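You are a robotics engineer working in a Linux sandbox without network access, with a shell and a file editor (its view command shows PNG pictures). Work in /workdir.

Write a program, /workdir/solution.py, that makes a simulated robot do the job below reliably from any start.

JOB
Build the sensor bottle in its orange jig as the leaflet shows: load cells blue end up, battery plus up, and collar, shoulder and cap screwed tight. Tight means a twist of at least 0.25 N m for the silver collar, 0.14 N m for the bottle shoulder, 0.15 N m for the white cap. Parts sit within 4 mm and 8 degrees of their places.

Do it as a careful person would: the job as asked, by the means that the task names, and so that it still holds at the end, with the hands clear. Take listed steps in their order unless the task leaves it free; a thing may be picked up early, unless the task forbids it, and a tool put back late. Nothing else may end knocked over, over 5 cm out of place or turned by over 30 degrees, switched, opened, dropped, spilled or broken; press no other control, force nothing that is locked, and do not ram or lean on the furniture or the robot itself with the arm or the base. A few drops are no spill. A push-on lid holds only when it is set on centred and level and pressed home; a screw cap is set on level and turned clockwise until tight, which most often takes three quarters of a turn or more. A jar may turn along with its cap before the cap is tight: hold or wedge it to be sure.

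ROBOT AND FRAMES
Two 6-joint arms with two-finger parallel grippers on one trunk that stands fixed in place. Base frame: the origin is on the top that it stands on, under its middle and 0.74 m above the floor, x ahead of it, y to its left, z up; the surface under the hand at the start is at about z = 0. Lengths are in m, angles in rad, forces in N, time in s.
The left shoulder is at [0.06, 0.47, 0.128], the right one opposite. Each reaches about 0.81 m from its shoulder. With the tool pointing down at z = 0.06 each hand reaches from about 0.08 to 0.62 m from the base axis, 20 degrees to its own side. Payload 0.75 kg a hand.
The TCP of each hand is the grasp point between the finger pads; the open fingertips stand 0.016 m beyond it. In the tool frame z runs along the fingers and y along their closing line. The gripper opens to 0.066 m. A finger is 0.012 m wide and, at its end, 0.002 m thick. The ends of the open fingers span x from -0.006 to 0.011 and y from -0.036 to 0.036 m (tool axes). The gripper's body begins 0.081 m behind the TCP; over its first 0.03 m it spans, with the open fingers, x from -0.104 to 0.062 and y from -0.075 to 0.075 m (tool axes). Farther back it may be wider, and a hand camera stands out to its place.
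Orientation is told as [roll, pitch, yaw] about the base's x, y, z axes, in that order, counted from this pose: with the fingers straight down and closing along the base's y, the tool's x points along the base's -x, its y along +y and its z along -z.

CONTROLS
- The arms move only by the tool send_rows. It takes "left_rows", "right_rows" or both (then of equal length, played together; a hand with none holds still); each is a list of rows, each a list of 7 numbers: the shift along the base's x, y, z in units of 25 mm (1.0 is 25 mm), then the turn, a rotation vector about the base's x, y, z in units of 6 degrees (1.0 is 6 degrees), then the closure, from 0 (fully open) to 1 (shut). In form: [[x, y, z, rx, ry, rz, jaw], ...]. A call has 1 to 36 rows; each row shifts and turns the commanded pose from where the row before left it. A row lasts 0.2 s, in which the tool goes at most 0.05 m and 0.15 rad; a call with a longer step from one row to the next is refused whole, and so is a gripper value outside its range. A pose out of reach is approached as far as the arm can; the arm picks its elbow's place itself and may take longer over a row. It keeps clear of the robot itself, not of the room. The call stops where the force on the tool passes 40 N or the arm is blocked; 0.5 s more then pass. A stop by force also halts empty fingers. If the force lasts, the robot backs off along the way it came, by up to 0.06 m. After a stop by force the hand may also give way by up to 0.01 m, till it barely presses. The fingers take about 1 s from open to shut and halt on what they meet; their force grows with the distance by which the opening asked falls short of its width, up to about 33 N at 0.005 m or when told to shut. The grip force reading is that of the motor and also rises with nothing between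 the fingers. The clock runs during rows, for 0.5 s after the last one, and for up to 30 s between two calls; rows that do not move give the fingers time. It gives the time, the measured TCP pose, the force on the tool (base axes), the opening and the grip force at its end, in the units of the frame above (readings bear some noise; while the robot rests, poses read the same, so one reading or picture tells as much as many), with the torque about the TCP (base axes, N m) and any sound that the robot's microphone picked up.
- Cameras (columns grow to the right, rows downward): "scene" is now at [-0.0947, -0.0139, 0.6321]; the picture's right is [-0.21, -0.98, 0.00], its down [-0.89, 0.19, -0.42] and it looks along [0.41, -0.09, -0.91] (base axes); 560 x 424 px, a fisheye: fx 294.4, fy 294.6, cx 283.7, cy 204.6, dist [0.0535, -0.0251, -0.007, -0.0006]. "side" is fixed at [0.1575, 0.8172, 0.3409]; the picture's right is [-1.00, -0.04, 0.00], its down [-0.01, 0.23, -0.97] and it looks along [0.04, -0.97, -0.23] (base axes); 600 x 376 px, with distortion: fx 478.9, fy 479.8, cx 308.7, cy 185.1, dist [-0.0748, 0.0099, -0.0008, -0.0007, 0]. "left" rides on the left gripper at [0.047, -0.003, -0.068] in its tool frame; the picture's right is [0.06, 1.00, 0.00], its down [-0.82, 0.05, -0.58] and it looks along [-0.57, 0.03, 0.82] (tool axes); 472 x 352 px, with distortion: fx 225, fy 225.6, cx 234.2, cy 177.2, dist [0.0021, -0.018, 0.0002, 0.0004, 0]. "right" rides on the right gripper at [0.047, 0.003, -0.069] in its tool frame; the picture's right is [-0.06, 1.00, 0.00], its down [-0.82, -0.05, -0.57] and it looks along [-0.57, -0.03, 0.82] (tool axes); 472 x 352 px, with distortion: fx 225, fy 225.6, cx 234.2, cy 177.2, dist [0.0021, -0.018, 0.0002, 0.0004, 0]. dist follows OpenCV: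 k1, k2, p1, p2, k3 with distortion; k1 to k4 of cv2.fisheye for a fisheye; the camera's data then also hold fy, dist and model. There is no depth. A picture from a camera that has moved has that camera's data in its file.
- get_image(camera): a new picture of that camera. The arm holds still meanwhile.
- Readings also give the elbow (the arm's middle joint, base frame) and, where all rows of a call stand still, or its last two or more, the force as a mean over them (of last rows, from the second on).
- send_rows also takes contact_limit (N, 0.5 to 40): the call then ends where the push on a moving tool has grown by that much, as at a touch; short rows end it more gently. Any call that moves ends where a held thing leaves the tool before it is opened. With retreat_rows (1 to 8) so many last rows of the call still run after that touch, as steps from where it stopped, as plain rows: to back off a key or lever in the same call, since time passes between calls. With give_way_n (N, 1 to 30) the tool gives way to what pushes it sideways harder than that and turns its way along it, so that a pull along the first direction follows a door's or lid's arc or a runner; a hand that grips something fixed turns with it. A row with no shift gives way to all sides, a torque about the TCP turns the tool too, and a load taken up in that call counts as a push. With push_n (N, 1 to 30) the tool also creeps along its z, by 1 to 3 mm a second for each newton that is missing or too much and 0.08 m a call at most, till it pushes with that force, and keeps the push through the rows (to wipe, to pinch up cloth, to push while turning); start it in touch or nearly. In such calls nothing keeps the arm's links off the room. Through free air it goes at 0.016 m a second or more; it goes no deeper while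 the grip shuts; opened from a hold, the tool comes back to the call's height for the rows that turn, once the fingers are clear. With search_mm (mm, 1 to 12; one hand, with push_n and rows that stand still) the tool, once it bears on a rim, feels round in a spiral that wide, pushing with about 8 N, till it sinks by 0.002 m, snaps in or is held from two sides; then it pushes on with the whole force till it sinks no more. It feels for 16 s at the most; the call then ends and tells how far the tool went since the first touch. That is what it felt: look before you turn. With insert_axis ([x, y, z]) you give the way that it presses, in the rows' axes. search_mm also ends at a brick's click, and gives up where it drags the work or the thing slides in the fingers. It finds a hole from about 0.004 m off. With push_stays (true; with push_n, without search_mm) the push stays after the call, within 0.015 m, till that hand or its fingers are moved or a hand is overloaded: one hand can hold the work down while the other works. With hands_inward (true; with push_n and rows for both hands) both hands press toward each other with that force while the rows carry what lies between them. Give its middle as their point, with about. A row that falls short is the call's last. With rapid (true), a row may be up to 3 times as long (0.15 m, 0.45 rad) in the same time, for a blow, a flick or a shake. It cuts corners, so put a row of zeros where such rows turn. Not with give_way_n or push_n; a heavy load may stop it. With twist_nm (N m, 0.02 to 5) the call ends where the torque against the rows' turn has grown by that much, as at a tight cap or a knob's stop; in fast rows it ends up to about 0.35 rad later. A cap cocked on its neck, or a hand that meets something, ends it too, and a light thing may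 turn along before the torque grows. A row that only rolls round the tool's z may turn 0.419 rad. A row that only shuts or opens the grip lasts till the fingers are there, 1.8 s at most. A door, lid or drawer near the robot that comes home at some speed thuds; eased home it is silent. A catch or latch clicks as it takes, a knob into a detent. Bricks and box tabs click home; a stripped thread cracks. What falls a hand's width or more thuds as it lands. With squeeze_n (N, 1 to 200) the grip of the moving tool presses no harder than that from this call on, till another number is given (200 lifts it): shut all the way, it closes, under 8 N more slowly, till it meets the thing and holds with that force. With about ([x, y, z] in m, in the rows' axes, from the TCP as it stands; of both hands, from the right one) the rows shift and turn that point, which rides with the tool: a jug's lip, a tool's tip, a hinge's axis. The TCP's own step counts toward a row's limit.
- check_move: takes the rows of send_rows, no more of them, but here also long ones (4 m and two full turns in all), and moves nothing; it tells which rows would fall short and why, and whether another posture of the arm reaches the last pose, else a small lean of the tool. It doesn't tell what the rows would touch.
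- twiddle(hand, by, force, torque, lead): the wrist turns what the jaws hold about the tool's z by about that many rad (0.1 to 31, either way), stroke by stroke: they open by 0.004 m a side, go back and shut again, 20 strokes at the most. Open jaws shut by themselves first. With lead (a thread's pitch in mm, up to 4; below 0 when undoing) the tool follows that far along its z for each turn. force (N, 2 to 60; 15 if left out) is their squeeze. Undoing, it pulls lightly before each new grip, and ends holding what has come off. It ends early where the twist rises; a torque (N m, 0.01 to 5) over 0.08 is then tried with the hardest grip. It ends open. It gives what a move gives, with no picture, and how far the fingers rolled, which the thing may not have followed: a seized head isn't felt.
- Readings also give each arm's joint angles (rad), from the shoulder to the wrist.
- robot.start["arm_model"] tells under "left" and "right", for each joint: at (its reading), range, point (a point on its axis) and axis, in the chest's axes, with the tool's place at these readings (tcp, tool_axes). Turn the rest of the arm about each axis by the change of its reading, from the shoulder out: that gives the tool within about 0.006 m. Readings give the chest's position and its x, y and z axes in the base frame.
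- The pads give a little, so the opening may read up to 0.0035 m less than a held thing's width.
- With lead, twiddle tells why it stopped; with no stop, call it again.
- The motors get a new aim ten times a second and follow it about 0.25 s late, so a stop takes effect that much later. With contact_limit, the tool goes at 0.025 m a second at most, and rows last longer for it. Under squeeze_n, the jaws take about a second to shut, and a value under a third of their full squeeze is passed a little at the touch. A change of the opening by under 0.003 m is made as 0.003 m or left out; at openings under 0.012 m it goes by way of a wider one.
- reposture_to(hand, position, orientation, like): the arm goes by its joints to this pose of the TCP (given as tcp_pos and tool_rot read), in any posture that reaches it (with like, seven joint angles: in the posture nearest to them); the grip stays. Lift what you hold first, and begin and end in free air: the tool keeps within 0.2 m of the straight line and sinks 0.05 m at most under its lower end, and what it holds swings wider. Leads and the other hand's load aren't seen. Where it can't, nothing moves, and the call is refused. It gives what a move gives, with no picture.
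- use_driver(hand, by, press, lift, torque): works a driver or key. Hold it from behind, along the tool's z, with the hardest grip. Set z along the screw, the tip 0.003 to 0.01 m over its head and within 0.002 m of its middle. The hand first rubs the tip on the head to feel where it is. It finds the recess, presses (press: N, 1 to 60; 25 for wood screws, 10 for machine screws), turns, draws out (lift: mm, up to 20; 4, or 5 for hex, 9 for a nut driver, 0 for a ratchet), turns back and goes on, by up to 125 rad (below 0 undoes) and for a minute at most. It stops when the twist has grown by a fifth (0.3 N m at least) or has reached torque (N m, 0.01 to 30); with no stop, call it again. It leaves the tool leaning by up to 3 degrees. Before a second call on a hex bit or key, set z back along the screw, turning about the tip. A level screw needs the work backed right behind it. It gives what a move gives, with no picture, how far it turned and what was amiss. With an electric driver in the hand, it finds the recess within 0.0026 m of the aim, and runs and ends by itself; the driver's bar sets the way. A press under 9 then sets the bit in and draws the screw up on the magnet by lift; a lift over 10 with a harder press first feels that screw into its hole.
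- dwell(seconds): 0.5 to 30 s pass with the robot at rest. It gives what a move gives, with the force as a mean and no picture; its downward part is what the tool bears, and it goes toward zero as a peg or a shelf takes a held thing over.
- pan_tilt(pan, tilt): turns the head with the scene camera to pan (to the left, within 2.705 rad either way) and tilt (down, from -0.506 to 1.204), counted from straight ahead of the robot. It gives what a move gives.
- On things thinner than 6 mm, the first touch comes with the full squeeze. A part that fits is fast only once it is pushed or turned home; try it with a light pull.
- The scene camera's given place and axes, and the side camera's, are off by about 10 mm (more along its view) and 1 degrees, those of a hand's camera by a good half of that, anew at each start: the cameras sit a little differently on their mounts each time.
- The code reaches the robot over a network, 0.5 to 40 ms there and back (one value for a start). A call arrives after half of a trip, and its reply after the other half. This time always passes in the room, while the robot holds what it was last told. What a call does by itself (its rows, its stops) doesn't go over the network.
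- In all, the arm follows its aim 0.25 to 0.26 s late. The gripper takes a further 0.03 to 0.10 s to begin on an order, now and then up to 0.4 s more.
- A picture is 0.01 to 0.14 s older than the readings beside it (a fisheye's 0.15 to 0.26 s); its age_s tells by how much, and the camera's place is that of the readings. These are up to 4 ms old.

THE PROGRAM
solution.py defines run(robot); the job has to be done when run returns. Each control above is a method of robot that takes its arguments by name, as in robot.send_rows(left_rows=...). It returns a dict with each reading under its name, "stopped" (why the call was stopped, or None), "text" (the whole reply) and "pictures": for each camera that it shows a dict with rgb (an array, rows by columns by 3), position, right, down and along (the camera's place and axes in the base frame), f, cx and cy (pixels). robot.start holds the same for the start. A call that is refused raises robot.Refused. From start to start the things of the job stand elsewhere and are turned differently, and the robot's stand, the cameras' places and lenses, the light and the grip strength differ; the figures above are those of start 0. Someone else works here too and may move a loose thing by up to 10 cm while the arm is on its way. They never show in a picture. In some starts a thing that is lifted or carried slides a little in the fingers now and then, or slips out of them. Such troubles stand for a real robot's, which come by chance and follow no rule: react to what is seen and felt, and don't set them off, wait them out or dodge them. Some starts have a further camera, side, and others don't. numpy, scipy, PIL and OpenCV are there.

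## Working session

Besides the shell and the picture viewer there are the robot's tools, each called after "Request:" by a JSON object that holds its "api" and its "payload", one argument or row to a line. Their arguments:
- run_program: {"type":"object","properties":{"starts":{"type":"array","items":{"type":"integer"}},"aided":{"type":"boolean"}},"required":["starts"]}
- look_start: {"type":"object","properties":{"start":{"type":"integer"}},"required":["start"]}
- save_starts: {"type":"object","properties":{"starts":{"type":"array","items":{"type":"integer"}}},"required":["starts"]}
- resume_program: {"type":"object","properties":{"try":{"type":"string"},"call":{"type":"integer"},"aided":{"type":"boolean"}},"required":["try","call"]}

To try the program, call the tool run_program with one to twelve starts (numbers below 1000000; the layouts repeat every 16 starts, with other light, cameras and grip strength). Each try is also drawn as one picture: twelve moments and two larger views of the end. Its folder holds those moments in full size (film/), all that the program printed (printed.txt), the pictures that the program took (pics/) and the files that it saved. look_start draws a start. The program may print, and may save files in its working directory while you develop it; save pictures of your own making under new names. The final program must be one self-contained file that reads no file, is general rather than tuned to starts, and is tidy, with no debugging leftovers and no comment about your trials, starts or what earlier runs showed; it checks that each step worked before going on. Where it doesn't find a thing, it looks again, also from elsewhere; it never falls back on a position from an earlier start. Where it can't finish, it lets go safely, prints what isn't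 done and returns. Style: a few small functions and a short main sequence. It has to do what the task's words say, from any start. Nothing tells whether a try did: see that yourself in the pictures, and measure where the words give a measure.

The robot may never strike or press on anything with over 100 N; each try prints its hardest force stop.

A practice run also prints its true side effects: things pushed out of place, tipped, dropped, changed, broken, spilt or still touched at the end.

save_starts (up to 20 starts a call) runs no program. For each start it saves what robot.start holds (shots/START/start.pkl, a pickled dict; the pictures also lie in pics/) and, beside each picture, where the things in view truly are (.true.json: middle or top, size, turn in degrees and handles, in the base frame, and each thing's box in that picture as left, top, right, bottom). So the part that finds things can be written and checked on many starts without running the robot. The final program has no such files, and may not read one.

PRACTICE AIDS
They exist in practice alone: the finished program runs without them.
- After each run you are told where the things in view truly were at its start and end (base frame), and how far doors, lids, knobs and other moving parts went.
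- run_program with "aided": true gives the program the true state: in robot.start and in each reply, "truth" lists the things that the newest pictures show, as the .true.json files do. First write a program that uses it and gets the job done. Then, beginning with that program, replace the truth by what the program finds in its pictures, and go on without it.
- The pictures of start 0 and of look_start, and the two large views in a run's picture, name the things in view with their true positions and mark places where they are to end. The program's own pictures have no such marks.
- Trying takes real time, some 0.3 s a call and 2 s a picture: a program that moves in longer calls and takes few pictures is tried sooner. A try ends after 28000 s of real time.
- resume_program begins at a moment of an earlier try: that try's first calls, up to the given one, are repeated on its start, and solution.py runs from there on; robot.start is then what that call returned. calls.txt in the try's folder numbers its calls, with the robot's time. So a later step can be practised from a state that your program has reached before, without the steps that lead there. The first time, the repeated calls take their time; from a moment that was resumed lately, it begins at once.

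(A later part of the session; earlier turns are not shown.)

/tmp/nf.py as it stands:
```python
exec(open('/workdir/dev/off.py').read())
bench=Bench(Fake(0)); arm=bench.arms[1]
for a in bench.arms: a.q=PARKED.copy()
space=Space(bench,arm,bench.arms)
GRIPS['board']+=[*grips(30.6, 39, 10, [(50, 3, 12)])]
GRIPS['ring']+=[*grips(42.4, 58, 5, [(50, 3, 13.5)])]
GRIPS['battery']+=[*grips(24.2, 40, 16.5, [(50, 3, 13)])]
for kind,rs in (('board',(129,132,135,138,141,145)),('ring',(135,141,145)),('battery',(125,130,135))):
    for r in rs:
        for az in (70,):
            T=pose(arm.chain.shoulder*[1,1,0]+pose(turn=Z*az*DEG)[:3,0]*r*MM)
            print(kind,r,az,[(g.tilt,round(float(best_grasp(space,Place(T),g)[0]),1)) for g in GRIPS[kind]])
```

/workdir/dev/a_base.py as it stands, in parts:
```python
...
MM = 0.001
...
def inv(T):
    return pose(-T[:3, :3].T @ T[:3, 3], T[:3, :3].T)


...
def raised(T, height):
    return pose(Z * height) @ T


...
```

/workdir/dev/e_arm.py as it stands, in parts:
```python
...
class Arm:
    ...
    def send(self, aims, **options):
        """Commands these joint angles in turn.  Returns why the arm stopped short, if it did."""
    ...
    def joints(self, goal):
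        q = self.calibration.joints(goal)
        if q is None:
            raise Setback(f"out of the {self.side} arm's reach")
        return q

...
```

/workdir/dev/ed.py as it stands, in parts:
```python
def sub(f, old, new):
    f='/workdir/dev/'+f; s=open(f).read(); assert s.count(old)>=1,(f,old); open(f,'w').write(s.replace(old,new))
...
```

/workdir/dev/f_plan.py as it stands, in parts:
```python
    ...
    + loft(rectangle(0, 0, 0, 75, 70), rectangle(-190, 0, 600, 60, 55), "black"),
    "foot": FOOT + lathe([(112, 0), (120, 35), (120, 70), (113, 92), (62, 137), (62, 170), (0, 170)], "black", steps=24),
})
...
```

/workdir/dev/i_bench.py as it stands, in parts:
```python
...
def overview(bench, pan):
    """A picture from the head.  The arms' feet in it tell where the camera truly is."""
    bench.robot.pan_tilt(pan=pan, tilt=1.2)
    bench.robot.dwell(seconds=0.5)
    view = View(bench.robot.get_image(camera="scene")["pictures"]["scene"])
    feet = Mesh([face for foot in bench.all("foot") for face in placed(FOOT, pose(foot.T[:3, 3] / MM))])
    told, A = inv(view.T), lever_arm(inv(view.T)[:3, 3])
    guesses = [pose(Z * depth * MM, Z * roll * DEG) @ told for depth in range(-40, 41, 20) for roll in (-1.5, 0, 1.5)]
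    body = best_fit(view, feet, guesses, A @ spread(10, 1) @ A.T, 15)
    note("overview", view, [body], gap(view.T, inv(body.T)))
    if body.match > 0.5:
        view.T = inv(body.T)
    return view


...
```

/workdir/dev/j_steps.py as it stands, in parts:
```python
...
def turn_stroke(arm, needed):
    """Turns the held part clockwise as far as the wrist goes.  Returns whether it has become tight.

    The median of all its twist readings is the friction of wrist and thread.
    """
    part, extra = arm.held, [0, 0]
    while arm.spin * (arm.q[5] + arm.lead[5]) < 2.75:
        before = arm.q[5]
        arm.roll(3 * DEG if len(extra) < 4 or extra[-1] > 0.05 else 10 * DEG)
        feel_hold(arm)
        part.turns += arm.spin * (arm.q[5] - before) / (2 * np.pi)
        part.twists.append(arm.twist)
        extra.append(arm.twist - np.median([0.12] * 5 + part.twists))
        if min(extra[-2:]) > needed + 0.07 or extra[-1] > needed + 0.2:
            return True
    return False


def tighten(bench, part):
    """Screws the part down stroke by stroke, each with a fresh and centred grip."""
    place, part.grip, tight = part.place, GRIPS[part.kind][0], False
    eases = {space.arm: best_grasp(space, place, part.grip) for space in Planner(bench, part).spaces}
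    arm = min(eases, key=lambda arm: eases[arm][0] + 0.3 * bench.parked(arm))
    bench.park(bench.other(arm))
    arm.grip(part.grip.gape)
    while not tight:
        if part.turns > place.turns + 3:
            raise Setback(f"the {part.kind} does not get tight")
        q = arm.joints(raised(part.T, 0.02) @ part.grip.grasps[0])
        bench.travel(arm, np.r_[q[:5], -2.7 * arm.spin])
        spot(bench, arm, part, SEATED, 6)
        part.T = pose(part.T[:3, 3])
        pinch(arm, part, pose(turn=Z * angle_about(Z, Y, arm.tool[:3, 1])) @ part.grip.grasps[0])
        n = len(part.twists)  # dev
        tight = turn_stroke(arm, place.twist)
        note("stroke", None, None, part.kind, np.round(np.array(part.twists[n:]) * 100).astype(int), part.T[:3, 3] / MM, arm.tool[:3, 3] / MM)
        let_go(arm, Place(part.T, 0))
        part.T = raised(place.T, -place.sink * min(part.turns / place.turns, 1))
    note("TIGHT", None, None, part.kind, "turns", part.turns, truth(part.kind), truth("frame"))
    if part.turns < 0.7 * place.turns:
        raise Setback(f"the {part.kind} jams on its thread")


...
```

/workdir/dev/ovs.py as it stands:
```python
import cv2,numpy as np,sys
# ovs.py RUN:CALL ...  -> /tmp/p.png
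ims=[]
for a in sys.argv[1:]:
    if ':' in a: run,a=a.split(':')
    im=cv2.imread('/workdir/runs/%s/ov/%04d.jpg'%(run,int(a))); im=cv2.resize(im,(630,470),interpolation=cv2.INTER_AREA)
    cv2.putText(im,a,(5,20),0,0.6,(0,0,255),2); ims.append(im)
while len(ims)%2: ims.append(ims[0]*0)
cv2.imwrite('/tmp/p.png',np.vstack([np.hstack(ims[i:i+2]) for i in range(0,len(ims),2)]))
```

```bash
cd /workdir/dev; python - <<'E'
from ed import *
sub('j_steps.py','''    """Turns the held part clockwise as far as the wrist goes.  Returns whether it has become tight.

    The median of all its twist readings is the friction of wrist and thread.
    """
    part, extra = arm.held, [0, 0]
''','''    """Leans lightly on the held part and turns it clockwise as far as the wrist goes.  Returns whether it is tight.

    The median of all its twist readings is the friction of wrist and thread.
    """
    part, extra = arm.held, [0, 0]
    arm.send([arm.lead + arm.joints(raised(arm.tool, -4 * MM))])
''')
sub('j_steps.py','place.turns + 3:','place.turns + 4:')
sub('f_plan.py','[(112, 0), (120, 35), (120, 70), (113, 92), (62, 137), (62, 170), (0, 170)]','[(109, 0), (117, 35), (117, 70), (110, 92), (62, 134), (62, 170), (0, 170)]')
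sub('i_bench.py','''    if body.match > 0.5:
        view.T = inv(body.T)''','''    if body.match > 0.55:
        view.T = inv(body.T)''')
E
./build.sh z_debug.py; python /tmp/nf.py | head -6; cat sum.sh; grep -h overview ../runs/046*/log.txt | awk '{print $NF}' | tr '\n' ' '
```

```text
board 129 70 [(0, inf), (10, inf), (20, inf), (30, inf), (40, inf), (50, inf)]
board 132 70 [(0, inf), (10, inf), (20, inf), (30, inf), (40, inf), (50, inf)]
board 135 70 [(0, inf), (10, inf), (20, inf), (30, inf), (40, 3.1), (50, 3.3)]
board 138 70 [(0, inf), (10, inf), (20, inf), (30, 2.7), (40, 2.5), (50, 2.9)]
board 141 70 [(0, inf), (10, inf), (20, 3.4), (30, 2.2), (40, 2.3), (50, 2.5)]
board 145 70 [(0, inf), (10, inf), (20, 2.7), (30, 2.0), (40, 2.1), (50, 2.3)]
#!/bin/bash
# sum.sh RUN
for d in /workdir/runs/$1_start*; do
echo "== $(basename $d) pecks $(grep -c PECK $d/log.txt)/$(grep -c ' plan ' $d/log.txt) turns $(grep TIGHT $d/log.txt | awk '{printf "%s ", $5}') fingers $(grep ' fingers' $d/log.txt | awk '{printf "%s ", $NF}')"
grep "SETBACK\|STOPPED\|SOUND\|EXTRA\|GAVE" $d/log.txt | cut -c1-160 | head -${2:-8}
awk '/ plan /{if(n>2)print "   pecks",n,p; n=0; p=$1" "$3" "$5" "$7" "$9$10} /PECK/{n++} END{if(n>2)print "   pecks",n,p}' $d/log.txt
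done
0.42/283 0.44/285 0.39/283 0.39/271 0.40/274 0.41/276 0.45/290 0.46/299 0.40/264 0.44/297 0.81/466 0.80/456 0.80/475 0.81/475 0.81/463 0.82/465 0.80/466 0.81/496 0.81/505 0.81/496 0.81/507 0.81/493 0.81/488 0.81/492 0.81/493 0.81/529 0.81/537 0.81/530 0.81/528 0.83/538 0.82/536 0.81/529 0.81/531 0.79/515 0.79/509 0.79/508 0.79/511 0.79/509 0.79/513 0.80/504 0.74/500 0.74/495 0.74/499 0.75/499 0.74/491 0.75/490 0.74/492 0.79/487 0.79/491 0.79/492 0.79/484 0.79/493 0.79/500 0.79/495 0.79/495 0.80/477 0.80/483 0.80/480 0.81/483 0.80/476 0.81/490 0.81/484 0.73/474 0.73/470 0.73/475 0.73/473 0.74/480 0.73/477 0.73/473 0.86/530 0.85/534 0.86/535 0.86/536 0.85/536 0.86/533 0.86/531 0.86/535 
```

Request:
{"api": "run_program", "payload": {
  "starts": [36,73,50,44],
  "aided": true
}}

```text
start 36: the program ran to its end; ended at 1691 s after 1456 calls; force stops 0; side effects: none; picture: runs/048_start36/film.png
truly, at the start (base frame, m): load cell middle [0.275, 0.227, 0.038], turned 0.0 degrees; black grip pad middle [0.331, 0.227, 0.051], turned 180.0 degrees; load cell middle [0.275, 0.172, 0.038], turned 0.0 degrees; black grip pad middle [0.331, 0.172, 0.051], turned 180.0 degrees; load cell middle [0.275, 0.117, 0.038], turned 0.0 degrees; black grip pad middle [0.331, 0.117, 0.051], turned 180.0 degrees; load cell middle [0.275, 0.062, 0.038], turned 0.0 degrees; black grip pad middle [0.331, 0.062, 0.051], turned 180.0 degrees; brass weight middle [0.37, -0.175, 0.062], turned -90.0 degrees; purple sensor board middle [0.109, -0.338, 0.007], turned 53.0 degrees; yellow battery middle [0.117, -0.083, 0.011], turned -64.0 degrees; teal light ring middle [0.426, -0.006, 0.005], turned 146.0 degrees; silver collar middle [0.191, -0.06,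 0.015], turned 159.0 degrees; bottle shoulder middle [0.255, -0.333, 0.025], turned -92.0 degrees; white cap middle [0.162, -0.141, 0.009], turned -161.0 degrees; bottle frame middle [0.305, -0.07, 0.066], turned -90.0 degrees
truly, at the end (base frame, m): load cell middle [0.305, -0.054, 0.058], turned -91.0 degrees; black grip pad middle [0.305, -0.044, 0.072], turned 88.0 degrees; load cell middle [0.289, -0.07, 0.058], turned -1.0 degrees; black grip pad middle [0.33, -0.071, 0.072], turned -2.0 degrees; load cell middle [0.305, -0.087, 0.058], turned 89.0 degrees; black grip pad middle [0.279, -0.07, 0.072], turned 179.0 degrees; load cell middle [0.322, -0.07, 0.058], turned 179.0 degrees; black grip pad middle [0.304, -0.096, 0.072], turned -91.0 degrees; brass weight middle [0.304, -0.07, 0.082], turned -57.0 degrees; purple sensor board middle [0.306, -0.07, 0.147], turned 146.0 degrees; yellow battery middle [0.306, -0.07, 0.153], turned -108.0 degrees; teal light ring middle [0.305, -0.07, 0.185], turned 145.0 degrees; silver collar middle [0.305, -0.07, 0.131], turned -26.0 degrees; bottle shoulder middle [0.305, -0.07, 0.162], turned -52.0 degrees; white cap middle [0.305, -0.07, 0.198], turned 175.0 degrees; oscilloscope scale knob middle [0.559, -0.595, 0.115], turned to 0.0 degrees (shut 0.0, open 270.0)
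truly, parts that move: oscilloscope scale knob turns from 0 (shut) to 270 (open) degrees: 0 at the start, 0 to 0 on the way, 0 at the end

start 73: the program ran to its end; ended at 1604 s after 1405 calls; force stops 0; side effects: none; picture: runs/048_start73/film.png
truly, at the start (base frame, m): load cell middle [0.175, 0.277, 0.038], turned 0.0 degrees; black grip pad middle [0.231, 0.277, 0.051], turned 180.0 degrees; load cell middle [0.175, 0.222, 0.038], turned 0.0 degrees; black grip pad middle [0.231, 0.222, 0.051], turned 180.0 degrees; load cell middle [0.175, 0.167, 0.038], turned 0.0 degrees; black grip pad middle [0.231, 0.167, 0.051], turned 180.0 degrees; load cell middle [0.175, 0.112, 0.038], turned 0.0 degrees; black grip pad middle [0.231, 0.112, 0.051], turned 180.0 degrees; brass weight middle [0.27, -0.125, 0.062], turned -90.0 degrees; purple sensor board middle [0.195, -0.3, 0.007], turned 27.0 degrees; yellow battery middle [0.319, -0.228, 0.011], turned -30.0 degrees; teal light ring middle [0.397, -0.22, 0.005], turned -94.0 degrees; silver collar middle [0.101, -0.257, 0.015], turned 41.0 degrees; bottle shoulder middle [0.082, -0.089, 0.025], turned 86.0 degrees; white cap middle [0.332, -0.064, 0.009], turned -165.0 degrees; bottle leaflet middle [0.5, 0.059, 0.133], turned -93.0 degrees
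truly, at the end (base frame, m): load cell middle [0.222, -0.02, 0.058], turned 0.0 degrees; black grip pad middle [0.231, -0.02, 0.072], turned -1.0 degrees; load cell middle [0.189, -0.02, 0.058], turned 180.0 degrees; black grip pad middle [0.205, 0.006, 0.072], turned 90.0 degrees; load cell middle [0.205, -0.003, 0.058], turned -90.0 degrees; black grip pad middle [0.18, -0.019, 0.072], turned 179.0 degrees; load cell middle [0.205, -0.036, 0.058], turned 90.0 degrees; black grip pad middle [0.205, -0.045, 0.072], turned -90.0 degrees; brass weight middle [0.205, -0.02, 0.082], turned -78.0 degrees; purple sensor board middle [0.206, -0.02, 0.147], turned 58.0 degrees; yellow battery middle [0.206, -0.019, 0.153], turned -24.0 degrees; teal light ring middle [0.205, -0.019, 0.185], turned -62.0 degrees; silver collar middle [0.205, -0.02, 0.131], turned 27.0 degrees; bottle shoulder middle [0.205, -0.02, 0.163], turned 101.0 degrees; white cap middle [0.205, -0.02, 0.198], turned -131.0 degrees; oscilloscope scale knob middle [0.459, -0.545, 0.115], turned to 0.0 degrees (shut 0.0, open 270.0)
truly, parts that move: oscilloscope scale knob turns from 0 (shut) to 270 (open) degrees: 0 at the start, 0 to 0 on the way, 0 at the end; oscilloscope power button slides from 0 (shut) to 2 (open) mm: -0 at the start, -0 to -0 on the way, -0 at the end

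start 50: the program ran to its end; ended at 1525 s after 1348 calls; force stops 0; side effects: none; picture: runs/048_start50/film.png
truly, at the start (base frame, m): load cell middle [0.225, 0.378, 0.038], turned 0.0 degrees; black grip pad middle [0.281, 0.378, 0.051], turned 180.0 degrees; load cell middle [0.225, 0.323, 0.038], turned 0.0 degrees; black grip pad middle [0.281, 0.322, 0.051], turned 180.0 degrees; load cell middle [0.225, 0.268, 0.038], turned 0.0 degrees; black grip pad middle [0.281, 0.268, 0.051], turned 180.0 degrees; load cell middle [0.225, 0.213, 0.038], turned 0.0 degrees; black grip pad middle [0.281, 0.212, 0.051], turned 180.0 degrees; brass weight middle [0.32, -0.025, 0.062], turned -90.0 degrees; purple sensor board middle [0.089, -0.09, 0.007], turned -52.0 degrees; yellow battery middle [0.294, -0.14, 0.011], turned -60.0 degrees; teal light ring middle [0.237, -0.089, 0.005], turned 83.0 degrees; silver collar middle [0.129, 0.051, 0.015], turned -132.0 degrees; bottle shoulder middle [0.159, -0.324, 0.025], turned -63.0 degrees; white cap middle [0.452, -0.103, 0.009], turned 63.0 degrees; oscilloscope time knob middle [0.504, -0.486, 0.115], turned to 0.0 degrees (shut 0.0, open 270.0)
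truly, at the end (base frame, m): load cell middle [0.255, 0.063, 0.058], turned -91.0 degrees; black grip pad middle [0.256, 0.106, 0.072], turned 88.0 degrees; load cell middle [0.239, 0.08, 0.058], turned 179.0 degrees; black grip pad middle [0.281, 0.079, 0.072], turned -2.0 degrees; load cell middle [0.272, 0.079, 0.058], turned -1.0 degrees; black grip pad middle [0.254, 0.054, 0.072], turned -92.0 degrees; load cell middle [0.256, 0.097, 0.058], turned -91.0 degrees; black grip pad middle [0.229, 0.081, 0.072], turned 178.0 degrees; brass weight middle [0.255, 0.08, 0.082], turned -117.0 degrees; purple sensor board middle [0.255, 0.079, 0.147], turned 12.0 degrees; yellow battery middle [0.256, 0.079, 0.153], turned -79.0 degrees; teal light ring middle [0.254, 0.08, 0.185], turned 94.0 degrees; silver collar middle [0.255, 0.08, 0.131], turned 130.0 degrees; bottle shoulder middle [0.255, 0.08, 0.162], turned -10.0 degrees; white cap middle [0.255, 0.08, 0.198], turned 80.0 degrees; oscilloscope time knob middle [0.504, -0.486, 0.115], turned to 0.0 degrees (shut 0.0, open 270.0)
truly, parts that move: oscilloscope time knob turns from 0 (shut) to 270 (open) degrees: 0 at the start, 0 to 0 on the way, 0 at the end; oscilloscope scale knob turns from 0 (shut) to 270 (open) degrees: 0 at the start, 0 to 0 on the way, 0 at the end; oscilloscope level knob turns from 0 (shut) to 270 (open) degrees: 0 at the start, 0 to 0 on the way, 0 at the end; oscilloscope power button slides from 0 (shut) to 2 (open) mm: -0 at the start, -0 to -0 on the way, -0 at the end

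start 44: the program ran to its end; ended at 1991 s after 1883 calls; force stops 0; side effects: none; picture: runs/048_start44/film.png
truly, at the start (base frame, m): load cell middle [0.225, 0.328, 0.038], turned 0.0 degrees; black grip pad middle [0.281, 0.327, 0.051], turned 180.0 degrees; load cell middle [0.225, 0.273, 0.038], turned 0.0 degrees; black grip pad middle [0.281, 0.272, 0.051], turned 180.0 degrees; load cell middle [0.225, 0.218, 0.038], turned 0.0 degrees; black grip pad middle [0.281, 0.217, 0.051], turned 180.0 degrees; load cell middle [0.225, 0.163, 0.038], turned 0.0 degrees; black grip pad middle [0.281, 0.162, 0.051], turned 180.0 degrees; brass weight middle [0.32, -0.075, 0.062], turned -90.0 degrees; purple sensor board middle [0.291, -0.162, 0.007], turned -94.0 degrees; yellow battery middle [0.202, -0.102, 0.011], turned -147.0 degrees; teal light ring middle [0.24, -0.33, 0.005], turned 12.0 degrees; silver collar middle [0.113, 0.148, 0.015], turned 52.0 degrees; bottle shoulder middle [0.097, -0.017, 0.025], turned 130.0 degrees; white cap middle [0.15, -0.156, 0.009], turned -171.0 degrees; oscilloscope scale knob middle [0.509, -0.495, 0.115], turned to 0.0 degrees (shut 0.0, open 270.0)
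truly, at the end (base frame, m): load cell middle [0.239, 0.03, 0.058], turned 179.0 degrees; black grip pad middle [0.281, 0.029, 0.072], turned -1.0 degrees; load cell middle [0.255, 0.014, 0.058], turned -91.0 degrees; black grip pad middle [0.256, 0.056, 0.072], turned 89.0 degrees; load cell middle [0.272, 0.03, 0.058], turned -1.0 degrees; black grip pad middle [0.23, 0.03, 0.072], turned 179.0 degrees; load cell middle [0.256, 0.047, 0.058], turned -91.0 degrees; black grip pad middle [0.255, 0.004, 0.072], turned -91.0 degrees; brass weight middle [0.255, 0.031, 0.082], turned -94.0 degrees; purple sensor board middle [0.255, 0.03, 0.147], turned -62.0 degrees; yellow battery middle [0.254, 0.029, 0.153], turned -178.0 degrees; teal light ring middle [0.255, 0.03, 0.185], turned 133.0 degrees; silver collar middle [0.255, 0.03, 0.131], turned 36.0 degrees; bottle shoulder middle [0.255, 0.03, 0.163], turned -147.0 degrees; white cap middle [0.255, 0.03, 0.198], turned 169.0 degrees; oscilloscope scale knob middle [0.509, -0.495, 0.115], turned to 0.0 degrees (shut 0.0, open 270.0)
truly, parts that move: oscilloscope scale knob turns from 0 (shut) to 270 (open) degrees: 0 at the start, 0 to 0 on the way, 0 at the end; oscilloscope power button slides from 0 (shut) to 2 (open) mm: -0 at the start, -0 to -0 on the way, -0 at the end
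```

```bash
cd /workdir; dev/sum.sh 048; grep -h overview runs/048*/log.txt | awk '{print $NF}' | tr '\n' ' '; for s in 73 44; do grep "stroke\|TIGHT" runs/048_start$s/log.txt | cut -c1-260; done
```

```text
== 048_start36 pecks 19/18 turns 3.31 2.01 2.03  fingers 1.00/229 1.00/253 
== 048_start44 pecks 31/19 turns 3.08 2.08 2.03  fingers 1.00/254 1.00/213 
 656 SETBACK the cell does not go into its place [([0.24, 0.03, 0.059], 180.0, 1)]
1388 STOPPED send_rows stopped in row 7 (left hand): the held thing left the tool; the commanded pose is now the measured one
1388 EXTRA send_rows stopped in row 7 (left hand) the held thing left the tool; the commanded pose is now the measured one
1388 SETBACK the left arm stopped: stopped in row 7 (left hand): the held thing left the tool; the commanded pose is now the measured one [([0.377, 0.022, 0.025
   pecks 14 261 cell left t-4 direct
== 048_start50 pecks 16/17 turns 3.35 2.00 2.04  fingers 1.00/236 1.00/237 
 855 SETBACK the shoulder is not where it was [([0.226, -0.307, 0.025], 6.0, 109)]
== 048_start73 pecks 18/18 turns 3.04 2.01 2.03  fingers 1.00/237 1.00/246 
1154 SETBACK the ring has been moved [([0.328, -0.243, 0.005], -92.0, 0)]
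0.76/493 0.74/491 0.76/485 0.76/494 0.75/489 0.76/496 0.74/490 0.80/511 0.80/512 0.80/516 0.80/517 0.79/503 0.80/507 0.80/518 0.80/513 0.78/489 0.78/489 0.79/485 0.79/486 0.78/487 0.78/475 0.78/486 0.77/481 0.86/531 0.86/540 0.86/532 0.86/539 0.85/531 0.86/538 0.86/528 0.86/530  577 stroke collar [12 16 13 10 13 15 14 15 16 15 14 13 14 13 14 17 12 13 16 18 13 14 13 10 14 16 15 15 18 18 17 14 11] [203.  -20.7 122.7] [201.9 -22.3 149. ]
 632 stroke collar [13 10 10 10 15 12 17 15 13 13 15 14 12 13 13 11 15 16 11 14 11 14 12 13 16 11 16 11 10 18 10 17 14] [202.9 -20.9 121.2] [203.2 -22.4 147.6]
 685 stroke collar [14 17 10 11 10 12 12 13 14 15 14 14 13 15 13 13 17 15  6 11 15 13 13 12 13 12 15 11 12 11 15 16 12] [203.1 -20.  119.2] [203.1 -21.1 144.8]
 725 stroke collar [13 11 15 12 17 14 13 17 17 16 15 19 17 12 13 23 33 41 53 63] [202.8 -20.6 117. ] [201.  -21.9 145. ]
 732 TIGHT collar turns 3.04 [([0.205, -0.02, 0.132], 178.0, 0)] [([0.205, -0.02, 0.066], -91.0, 0)]
1057 stroke shoulder [14 15 17 14 13 11 15 14 15 15 14 13 13 13 13 12 15 10 12 11 15 11 14 14 14 13 10 15 18 12 11 13 12 13] [203.3 -20.7 129.8] [199.7 -21.5 206.9]
1107 stroke shoulder [13 14 11  8 13 13 14 14 12 14 11 16 13 14 16 12 12 12 19 12 13 12 14 16 10 14 17 14 12 14  9 10 18 15] [203.1 -19.6 127. ] [201.5 -20.4 204.6]
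1139 stroke shoulder [13 14 15 10 16 14 15 25 25 28 30 34 34 37 40] [202.8 -20.4 124.4] [201.7 -21.1 203.6]
1145 TIGHT shoulder turns 2.01 [([0.205, -0.02, 0.163], -175.0, 0)] [([0.205, -0.02, 0.066], -91.0, 0)]
1313 stroke cap [13 11 12 10  8 15 14 11 16 12 11 13 13 10 12 11 12 13  9  9 16 11 14 14 11 11  9 15 11 13 12 13  9] [203.  -19.5 197.6] [202.1 -20.6 214.2]
1366 stroke cap [17 11 14 11 11 16 13 16 15 15 14 11 14 15  9 14 13 14 12 12 16  9 12 14 10 11 16  9 12 15 12 11 11] [202.8 -19.6 194.1] [201.8 -21.1 210.7]
1397 stroke cap [16 11 13 10 14 11 13 11 18 13 14 47 54] [203.  -20.1 191.7] [201.8 -21.4 211.5]
1403 TIGHT cap turns 2.03 [([0.205, -0.02, 0.199], -32.0, 0)] [([0.205, -0.02, 0.066], -91.0, 0)]
1051 stroke collar [13 12 13 11 13 15 14 18 13 13  9  9 14 14  8 13 15 12 11 11  8 12 10 11  6 10 10 11 10 12  7 14 14 13] [253.6  30.3 123. ] [252.9  34.1 150.1]
1101 stroke collar [14 15 13 12 12 13 13 13 12 11 12 12 12 13 13 13 13 10 10 10 11 13 12  9  8 10 15 14 15 10 14  8 10] [253.9  30.4 121.2] [252.6  33.7 148.5]
1156 stroke collar [17 13 14 12 12 14 11 12 12 12 15 12 14 12 11 12  8 11 10  8 12 15 17 10 12 12 14 11 14 11 11 11  9  6] [253.7  30.6 119.5] [252.5  32.7 145.7]
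1191 stroke collar [16 15  6 13 12 10 13 13 12 11 11  9 14 14 20 24  6 49 36 62] [253.5  30.4 117.9] [252.3  32.8 145.1]
1198 TIGHT collar turns 3.08 [([0.255, 0.03, 0.132], -179.0, 0)] [([0.255, 0.03, 0.066], -91.0, 0)]
1544 stroke shoulder [10 10  4  8 11 19  9 10 12  9 12  9  8 12  9 10  9 10 13  9 12 10  7 11 14 11  7 12 12  6  7  9 10 12] [253.7  30.5 130.4] [252.6  34.1 207.1]
1597 stroke shoulder [14  8  7 10 11 11 10  6  7  8  9  8  9  8 11 14 11 12 12 10  7 12  7  7  9 10 13 10  9 11 10 14 15] [253.5  30.7 127.8] [253.1  31.7 205.2]
1631 stroke shoulder [ 9 11  8 12 12  8 13 10 10 18 17 24 25 30 31 29 34 31 41 49] [253.9  30.5 125.3] [253.2  31.8 203.1]
1637 TIGHT shoulder turns 2.08 [([0.255, 0.03, 0.163], -42.0, 0)] [([0.255, 0.03, 0.066], -91.0, 0)]
1790 stroke cap [10  8  6  9 13 10 10 13 12 11  7 15 13  8  8 15 11 13 10 15 10 11 11  9  8 10  8 10 11  8  9  9 11] [253.1  30.2 197.7] [253.   30.4 214.6]
1843 stroke cap [14  5  8  7 10  6  8 10 11 10 10 10  9 10  8 10 10 10 13  9 11  9  7 14  8 11 10  9  8  8 15 12 11] [253.8  30.4 195. ] [252.7  32.7 211.6]
1875 stroke cap [10 12 12 10  8  9  9  6 12  9 35 33] [253.4  30.4 192.4] [254.5  32.7 210.8]
1881 TIGHT cap turns 2.03 [([0.255, 0.03, 0.199], -97.0, 0)] [([0.255, 0.03, 0.066], -91.0, 0)]
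```

```bash
cd /workdir; grep -v "   step" runs/048_start44/log.txt | awk '$1>=1300 && $1<=1500' | cut -c1-230 | head -50; grep -n "^ *13[7-9][0-9]" runs/048_start44/calls.txt | cut -c1-200 | sed -n 10,24p
```

```text
1306 PECK battery height 1.1 [[0.3 2.  1.1] mm [ 0.8 -0.4 -0. ] deg] [1.3, 5.2, 11.7]
1307 line_up board [[-0.9  0.5  0.1] mm [-0. -0. -0.] deg] battery [[-0.1 -0.1  0. ] mm [-0.  0. -0.] deg] 0.95/57 0.96/89
1307 BOTTOM [[0.  0.7 1.1] mm [ 0.8 -0.3 -0. ] deg]
1315 spot battery [[-2.1 -0.2  1.1] mm [-1.   2.3  1.1] deg] 1.00/87
1315 PLACED battery [[-2.1 -0.2  1.1] mm [-1.   2.3  1.1] deg] [([0.254, 0.031, 0.153], -179.0, 0)] [([0.255, 0.03, 0.066], -90.0, 0)]
1315 === checkpoint battery real 1433 s
1319 overview [[ 11.8  -1.3 -29.2] mm [ 0.2 -0.5  0.4] deg] 0.79/503
1319 search ring 5.35 [ 239.1 -328.    -0. ] 1.00/46
1319 search cap 2.43 [ 148.8 -154.5   -0. ] 0.62/22
1319 search shoulder 6.00 [120.2 -45.1  37.9] 1.00/66
1319 plan shoulder 5.06 right w62 t109 -> [380 -17] lying
1322 spot shoulder [[-2.1 -2.9  1.7] mm [-0.1 -0.2 -0.4] deg] 0.83/163
1324 spot shoulder [[-0.1 -0.2  1.1] mm [ 0.3 -0.   0.2] deg] 0.88/232
1331 lowered [[ 0.4 -0.4  1.3] mm [ 0.2 -0.1 -0.2] deg]
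1332 gripped 60.90
1335 line_up shoulder [[-0.7  0.6  0.7] mm [-1.4 -0.  -0.2] deg] 0.74/228
1340 line_up shoulder [[-0. -0.  0.] mm [-0.1 -0.1 -0.1] deg] 0.80/236
1349 mouth [[-0.5  0.7 24.9] mm [ 0.1 -0.4 -0.1] deg]
1359 PECK shoulder height 1.1 [[-0.3  1.3  1.1] mm [ 0.6 -0.2  0.1] deg] [0.8, 3.2, 7.5]
1360 line_up shoulder [[-0.   0.1  0.1] mm [-0.5  0.1  0.2] deg] 0.82/236
1360 BOTTOM [[-0.4  1.5  1.2] mm [ 0.2 -0.1  0.3] deg]
1366 plan shoulder 2.54 left w26 t-64 -> [100 140] up
1370 spot shoulder [[-6.2  3.5  0.3] mm [ 1.7 -0.2 -3. ] deg] 0.81/190
1372 spot shoulder [[0.1 1.1 0.3] mm [-0.2 -0.  -0.1] deg] 0.55/163
1384 lowered [[-0.  -0.9 -0.2] mm [ 0.2  0.  -0.4] deg]
1385 gripped 25.50
1388 STOPPED send_rows stopped in row 7 (left hand): the held thing left the tool; the commanded pose is now the measured one
1388 EXTRA send_rows stopped in row 7 (left hand) the held thing left the tool; the commanded pose is now the measured one
1388 SETBACK the left arm stopped: stopped in row 7 (left hand): the held thing left the tool; the commanded pose is now the measured one [([0.377, 0.022, 0.025], 118.0, 109)]
1394 overview [[ 11.7  -1.4 -29.2] mm [ 0.2 -0.5  0.4] deg] 0.80/507
1394 search ring 5.16 [ 239. -328.   -0.] 0.97/45
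1394 search cap 2.44 [ 148.9 -154.5   -0. ] 0.62/22
1394 search shoulder 4.41 [426.  193.2  37.9] 1.00/46
1394 plan shoulder 3.38 left w26 t74 -> [380  20] up
1398 spot shoulder [[-0.2  2.1  1.3] mm [0.1 0.8 0.2] deg] 0.98/187
1403 spot shoulder [[2.6 4.1 1. ] mm [-1.3 -1.4  2.1] deg] 0.90/190
1412 lowered [[-0.1 -0.4 -0.8] mm [-0.3  0.1  0.2] deg]
1413 gripped 25.50
1417 line_up shoulder [[ 1.7 -1.2 -2.1] mm [-0.3 -0.8 -0.1] deg] 0.30/53
1418 spot shoulder [[-1.4 -3.4 -6.2] mm [-2.1  0.6  2.4] deg] 0.74/179
1423 line_up shoulder [[ 0.5  1.5 -0.2] mm [ 1.  -0.3 -0. ] deg] 0.73/157
1428 mouth [[-2.5  0.2 26.3] mm [ 0.4  0.2 -0.5] deg]
1438 PECK shoulder height 0.8 [[-0.5 -2.3  0.8] mm [-0.7  0.1  0.1] deg] [1.6, -0.7, 6.7]
1439 line_up shoulder [[0.6 2.2 0.3] mm [ 1.5 -0.4  0. ] deg] 0.66/134
1439 BOTTOM [[ 0.1 -0.1  1.1] mm [ 0.8 -0.3  0.1] deg]
1446 plan shoulder 0.23 right w26 t20 -> direct
1450 spot shoulder [[-1.2 -7.4 -0.3] mm [-0.  -0.3  0. ] deg] 0.84/77
1453 spot shoulder [[-0.5 -1.   1. ] mm [-0.2  0.1  0.3] deg] 0.68/110
1457 lowered [[ 0.9 -0.  -0.5] mm [-0.  -0.1  0.2] deg]
1458 gripped 25.50
1379:1379 1419.7 s send_rows
1380:1380 1420.4 s send_rows
1381:1381 1421.1 s send_rows
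1382:1382 1421.8 s send_rows
1383:1383 1422.6 s send_rows
1384:1384 1423.3 s send_rows
1385:1385 1424.8 s send_rows
1386:1386 1426.7 s send_rows
1387:1387 1427.4 s send_rows
1388:1388 1430.4 s send_rows
1389:1389 1432.1 s send_rows
1390:1390 1433.2 s send_rows
1391:1391 1439.1 s send_rows
1392:1392 1440.1 s pan_tilt
1393:1393 1441.1 s dwell
```

```bash
cd /workdir; grep -v "   step" runs/048_start44/log.txt | awk '$1>=261 && $1<=760' | grep -v "line_up\|mouth" | cut -c1-200 | head -50
```

```text
 261 spot cell [[-1.7  1.  -0.3] mm [0.6 1.2 2. ] deg] 0.90/45
 261 PLACED cell [[-1.7  1.  -0.3] mm [0.6 1.2 2. ] deg] [([0.271, 0.03, 0.058], 0.0, 0)] [([0.255, 0.03, 0.066], -90.0, 0)]
 261 === checkpoint cell real 261 s
 261 plan cell 0.42 left w12 t-4 -> direct
 264 spot cell [[-0.6  3.2  0.2] mm [1.3 1.4 0.4] deg] 0.86/33
 269 spot cell [[ 0.9 -0.2  0.5] mm [-0.2 -0.4 -0.2] deg] 0.83/52
 277 lowered [[ 0.5  0.4 -0.4] mm [ 0.2 -0.   0.1] deg]
 278 gripped 11.30
 307 PECK cell height 5.0 [[0.1 0.3 5. ] mm [-0.6 -0.3  0.1] deg] [2.7, -5.9, 2.7]
 309 spot cell [[ 7.5 24.8  6.8] mm [22.6 -7.7  2.4] deg] 0.83/10
 309 BOTTOM [[ 8.  24.9 11.4] mm [22.  -7.9  2.7] deg]
 313 spot cell [[ 7.3 21.6  0.5] mm [18.6 -6.3  3.2] deg] 0.37/25
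 340 PECK cell height 18.2 [[-0.3 -0.8 18.2] mm [-1.6 -0.7  0.2] deg] [2.7, -8.2, 9.0]
 346 spot cell [[ 5.3 23.1  7.3] mm [22.9 -4.6 -2.8] deg] 0.42/28
 369 PECK cell height 15.4 [[-2.4 -5.6 15.4] mm [-1.1 -0.3  0.2] deg] [-1.0, -3.0, 9.2]
 373 spot cell [[  3.1 -14.6   7.9] mm [-12.8  -2.5  -3.6] deg] 0.59/24
 398 PECK cell height 16.5 [[ 0.9 -2.8 16.5] mm [-0.6 -0.2  0.1] deg] [0.2, -4.5, 8.1]
 424 PECK cell height 20.0 [[-0.1 -0.2 20. ] mm [-2.4 -0.6  0.8] deg] [-0.4, -8.4, 11.2]
 428 spot cell [[ 8.6 26.7  0.6] mm [23.1 -7.7  1.3] deg] 0.11/17
 453 PECK cell height 19.6 [[-0.5 -2.5 19.6] mm [-1.6 -0.6  1.2] deg] [2.2, -8.4, 11.3]
 459 spot cell [[ 8.4 22.3  4.3] mm [21.7 -7.6 -1.3] deg] 0.44/26
 490 PECK cell height 19.2 [[-0.9 -1.  19.2] mm [-1.8 -0.4  0.8] deg] [-6.2, -0.3, 12.1]
 494 spot cell [[ 6.5 19.5  4.9] mm [19.9 -4.9 -3.1] deg] 0.31/21
 524 PECK cell height 18.5 [[-2.2 -3.  18.5] mm [-1.8 -0.7  0.8] deg] [0.0, -7.0, 10.5]
 527 spot cell [[ 5.7 24.8  3.5] mm [23.4 -2.9  2.5] deg] 0.59/55
 555 PECK cell height 18.0 [[-0.7 -2.8 18. ] mm [-1.5 -0.8  0.8] deg] [-1.6, -0.8, 8.7]
 558 spot cell [[ 8.4 23.3  4.4] mm [22.3 -7.5 -1.7] deg] 0.15/20
 589 PECK cell height 18.5 [[-0.8 -1.6 18.5] mm [-1.9 -0.9  0.8] deg] [2.6, -9.1, 11.7]
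 592 spot cell [[ 3.5 -6.3  8. ] mm [-6.6 -1.8 -5.5] deg] 0.58/36
 621 PECK cell height 17.7 [[-2.7 -3.4 17.7] mm [-1.8 -0.4  1. ] deg] [0.3, -7.6, 13.3]
 625 spot cell [[ 3.7 -7.4  7.1] mm [-8.5 -2.6 -2.3] deg] 0.51/36
 652 PECK cell height 18.8 [[ 1.4 -2.6 18.8] mm [-1.8 -0.5  1.1] deg] [0.8, -8.4, 12.5]
 656 SETBACK the cell does not go into its place [([0.24, 0.03, 0.059], 180.0, 1)]
 682 PECK cell height 3.9 [[-0.3 -1.3  3.9] mm [-0.5 -0.2 -0.4] deg] [0.5, 1.4, 18.8]
 684 spot cell [[ 5.7 -0.5  8. ] mm [-0.5 -6.5 -1. ] deg] 0.93/136
 684 BOTTOM [[ 5.4 -2.  11.7] mm [-1.  -6.7 -1.6] deg]
 702 PECK cell height 4.1 [[0.  1.  4.1] mm [-0.3 -0.4  0.2] deg] [2.3, -2.1, 2.3]
 703 BOTTOM [[-0.6  0.7  4.2] mm [-0.5  0.4  0.2] deg]
 711 spot cell [[0.9 3.4 0.3] mm [1.6 0.7 2.7] deg] 0.81/66
 711 PLACED cell [[0.9 3.4 0.3] mm [1.6 0.7 2.7] deg] [([0.225, 0.327, 0.038], 2.0, 0)] []
 714 spot cell [[ 2.2  1.5 -0.1] mm [ 0.1 -1.2  2.3] deg] 0.91/36
 714 plan cell 0.91 left w12 t-4 -> direct
 717 spot cell [[0.5 3.6 0.2] mm [1.5 0.7 2.3] deg] 0.92/35
 719 spot cell [[0.6 0.1 0.7] mm [-0.  -0.3  0.5] deg] 0.84/53
 725 lowered [[ 0.1  0.6 -0.3] mm [-0.1 -0.2  0.4] deg]
 726 gripped 11.30
 751 PECK cell height 6.3 [[0.1 0.2 6.3] mm [-0.5 -0.1 -0.4] deg] [2.9, -7.6, 1.9]
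 753 spot cell [[ 0.  0. -0.] mm [-0. -0. -0.] deg] 0.00/0
 753 BOTTOM [[0.3 0.2 7.4] mm [-0.4 -0.2 -0. ] deg]
```

```bash
cd /workdir; grep -v "   step" runs/048_start44/log.txt | awk '$1>=279 && $1<=313' | cut -c1-220;  grep -v "   step" runs/048_start44/log.txt | awk '$1>=751 && $1<=765' | cut -c1-220; python dev/ovs.py runs/048_start44:308 309 752; cat dev/c_shapes.py | sed -n 50,108p
```

```text
 282 line_up frame [[-1.2  0.8 -0.1] mm [ 0.1 -0.1 -0.3] deg] cell [[-0.6  0.5  0.5] mm [ 0.3 -0.1  1.1] deg] 0.90/214 0.98/62
 287 line_up frame [[-0.9  0.5 -0.3] mm [-0.4  0.   0.3] deg] cell [[ 0.  -0.2 -0.1] mm [-0.1  0.  -0.1] deg] 0.79/249 0.82/39
 301 mouth [[-0.1  0.4 14.4] mm [-0.4 -0.1  0. ] deg]
 307 PECK cell height 5.0 [[0.1 0.3 5. ] mm [-0.6 -0.3  0.1] deg] [2.7, -5.9, 2.7]
 308 line_up frame [[-1.1  0.7  0.1] mm [-0.4 -0.   0. ] deg] cell [[0. 0. 0.] mm [0. 0. 0.] deg] 0.70/264 0.00/0
 309 spot cell [[ 7.5 24.8  6.8] mm [22.6 -7.7  2.4] deg] 0.83/10
 309 BOTTOM [[ 8.  24.9 11.4] mm [22.  -7.9  2.7] deg]
 312 line_up frame [[-0.5  0.3 -0.1] mm [-0.6  0.1  0.2] deg] cell [[0. 0. 0.] mm [0. 0. 0.] deg] 0.52/169 0.00/0
 313 spot cell [[ 7.3 21.6  0.5] mm [18.6 -6.3  3.2] deg] 0.37/25
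 751 PECK cell height 6.3 [[0.1 0.2 6.3] mm [-0.5 -0.1 -0.4] deg] [2.9, -7.6, 1.9]
 752 line_up frame [[-0.3  0.5 -0.6] mm [-0.2 -0.1 -0.1] deg] cell [[0. 0. 0.] mm [0. 0. 0.] deg] 0.70/247 0.00/0
 753 spot cell [[ 0.  0. -0.] mm [-0. -0. -0.] deg] 0.00/0
 753 BOTTOM [[0.3 0.2 7.4] mm [-0.4 -0.2 -0. ] deg]
 762 spot cell [[-0.2  0.4  0.1] mm [-0.2 -0.5  1.5] deg] 0.86/38
 762 PLACED cell [[-0.2  0.4  0.1] mm [-0.2 -0.5  1.5] deg] [([0.255, 0.014, 0.058], -89.0, 0)] [([0.255, 0.03, 0.066], -90.0, 0)]
 762 === checkpoint cell real 723 s
 762 plan pad 1.19 left w8 t15 -> direct
def mirrored(faces):
    return faces + [([(x, -y, z) for x, y, z in face[::-1]], stuff) for face, stuff in faces]


def pad_faces():
    """A curved black shell on a white spine, whose foot is the tab that goes into the slot."""
    def arc(radius, angle, z):
        return radius * np.cos(angle) - PAD_RADIUS, radius * np.sin(angle), z
    angles, faces = np.linspace(-40, 40, 11) * DEG, block(0, 0, 3.5, 16, 0, 90.05, "white")
    for a, b in zip(angles, angles[1:]):
        stave = loft(*([arc(26.9, a, z), arc(31, a, z), arc(31, b, z), arc(26.9, b, z)]
                       for z in (14.8, 90)), "black")
        faces += [stave[i] for i in (1, 3, 4, 5) + (0,) * bool(a == angles[0]) + (2,) * bool(b == angles[-1])]
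    return faces


def slot_faces(cell, pad, top):
    """The openings for a cell and a pad at these points."""
    return [(rectangle(*cell, top + 0.02, 8.8, 12.8), "hole"), (rectangle(*pad, top + 0.02, 4.3, 16.8), "hole")]


def frame_faces():
    """The green base with its eight slots, and the tube."""
    faces = lathe([(0, 17.5), (31, 17.5), (31, BASE_TOP), (0, BASE_TOP)], "green")
    faces += lathe([(10.5, BASE_TOP), (10.5, TUBE_TOP), (7.4, TUBE_TOP), (7.4, 100), (0, 100)],
                   ["metal", "metal", "hole", "hole"])
    slots = slot_faces((CELL_RADIUS, 0), (PAD_RADIUS, 0), BASE_TOP)
    return faces + [face for turn in QUARTERS for face in placed(slots, turn)]


def rack_faces():
    faces = block(0, 0, 115.7, 229.5, 0, 6, "white")
    for y in RACK_ROWS:
        faces += block(-30, y, 16.8, 20.8, 6, 18.3, "white") + block(28.3, y, 18.5, 30.8, 6, 18.3, "white")
        faces += slot_faces((-30, y), (28.3, y), 18.3)
    return faces


BASE_TOP, TUBE_TOP, CELL_RADIUS, PAD_RADIUS = 42, 126, 16.65, 25.3
RACK_ROWS = (-82.5, -27.5, 27.5, 82.5)
QUARTERS = [pose(turn=Z * k * 90 * DEG) for k in range(4)]
SHAPES = {
    "jig": block(0, 0, 100.3, 100.3, 0, 5, "orange"),
    "frame": frame_faces(),
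    "rack": rack_faces(),
    "stand": block(0, 0, 44, 44, 0, 5, "white") + lathe([(12.2, 5), (12.2, 25), (8.7, 25), (8.7, 5)], "white"),
    "weight": lathe([(0, 0), (7, 0), (7, 111), (0, 111)], "brass"),
    "cell": block(0, 0, 8, 12, 0, 54.4, "metal") + block(0, 0, 8, 12, 54.4, 64, "blue"),
    "pad": pad_faces(),
    "collar": lathe([(0, 0), (30.8, 0), (30.8, 5), (25, 5), (25, 29), (22.7, 29), (22.7, 24), (0, 24)],
                    "metal"),
    "board": lathe([(0, 0), (22.3, 0), (22.3, 1.8), (15.3, 1.8), (15.3, 13), (12.7, 13), (12.7, 2), (0, 2)],
                   "purple"),
    "battery": lathe([(0, 0), (12.1, 0), (12.1, 21), (9.7, 21), (0, 21)], ["yellow"] * 3 + ["metal"]),
    "shoulder": lathe([(0, 25), (28, 25), (28, 0), (30.8, 0), (30.8, 29.5), (17.4, 58.2), (12.9, 58.2),
                       (12.9, 79), (0, 79)], "green"),
    "ring": lathe([(14.3, 0), (21.2, 0), (21.2, 8.5), (14.3, 8.5), (14.3, 0)], "teal"),
    "cap": lathe([(0, 0), (16.8, 0), (16.8, 16.7), (0, 16.7)], "white"),
}[ WARN:0@0.008] global loadsave.cpp:275 findDecoder imread_('/workdir/runs/runs/048_start44/ov/0308.jpg'): can't open/read file: check file path/integrity
Traceback (most recent call last):
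  File "/workdir/dev/ovs.py", line 6, in <module>
    im=cv2.imread('/workdir/runs/%s/ov/%04d.jpg'%(run,int(a))); im=cv2.resize(im,(630,470),interpolation=cv2.INTER_AREA)
                                                                   ~~~~~~~~~~^^^^^^^^^^^^^^^^^^^^^^^^^^^^^^^^^^^^^^^^^^^
cv2.error: OpenCV(4.12.0) /io/opencv/modules/imgproc/src/resize.cpp:4208: error: (-215:Assertion failed) !ssize.empty() in function 'resize'
```

View /tmp/p.png

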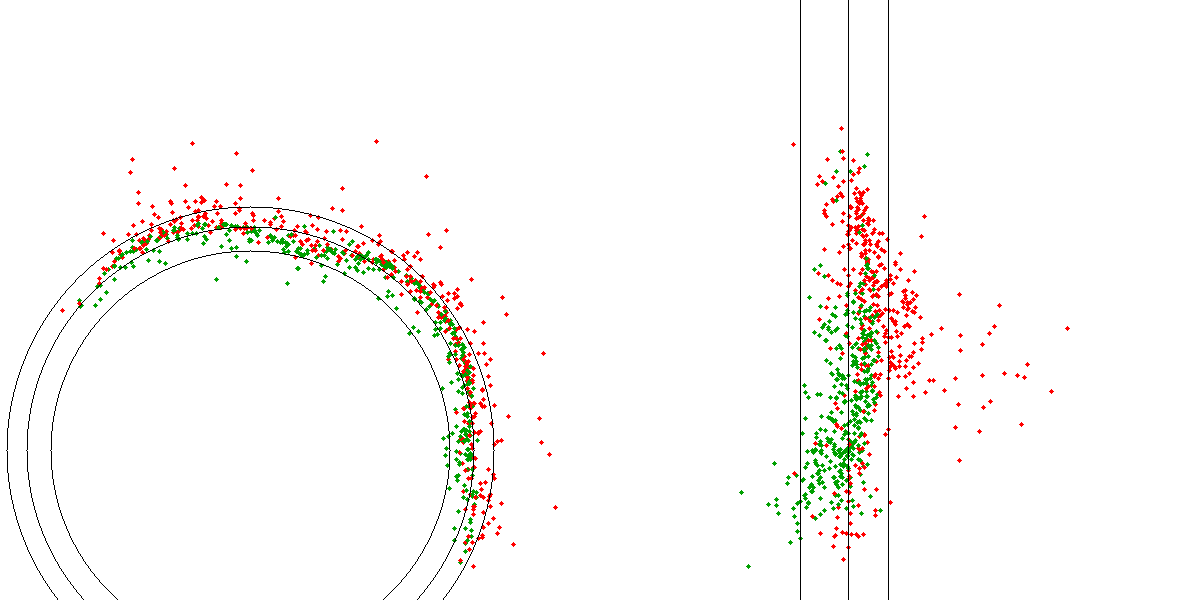

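```bash
cd /workdir; python dev/ovs.py 048_start44:287 308 309 752
```

```text
(no output)
```

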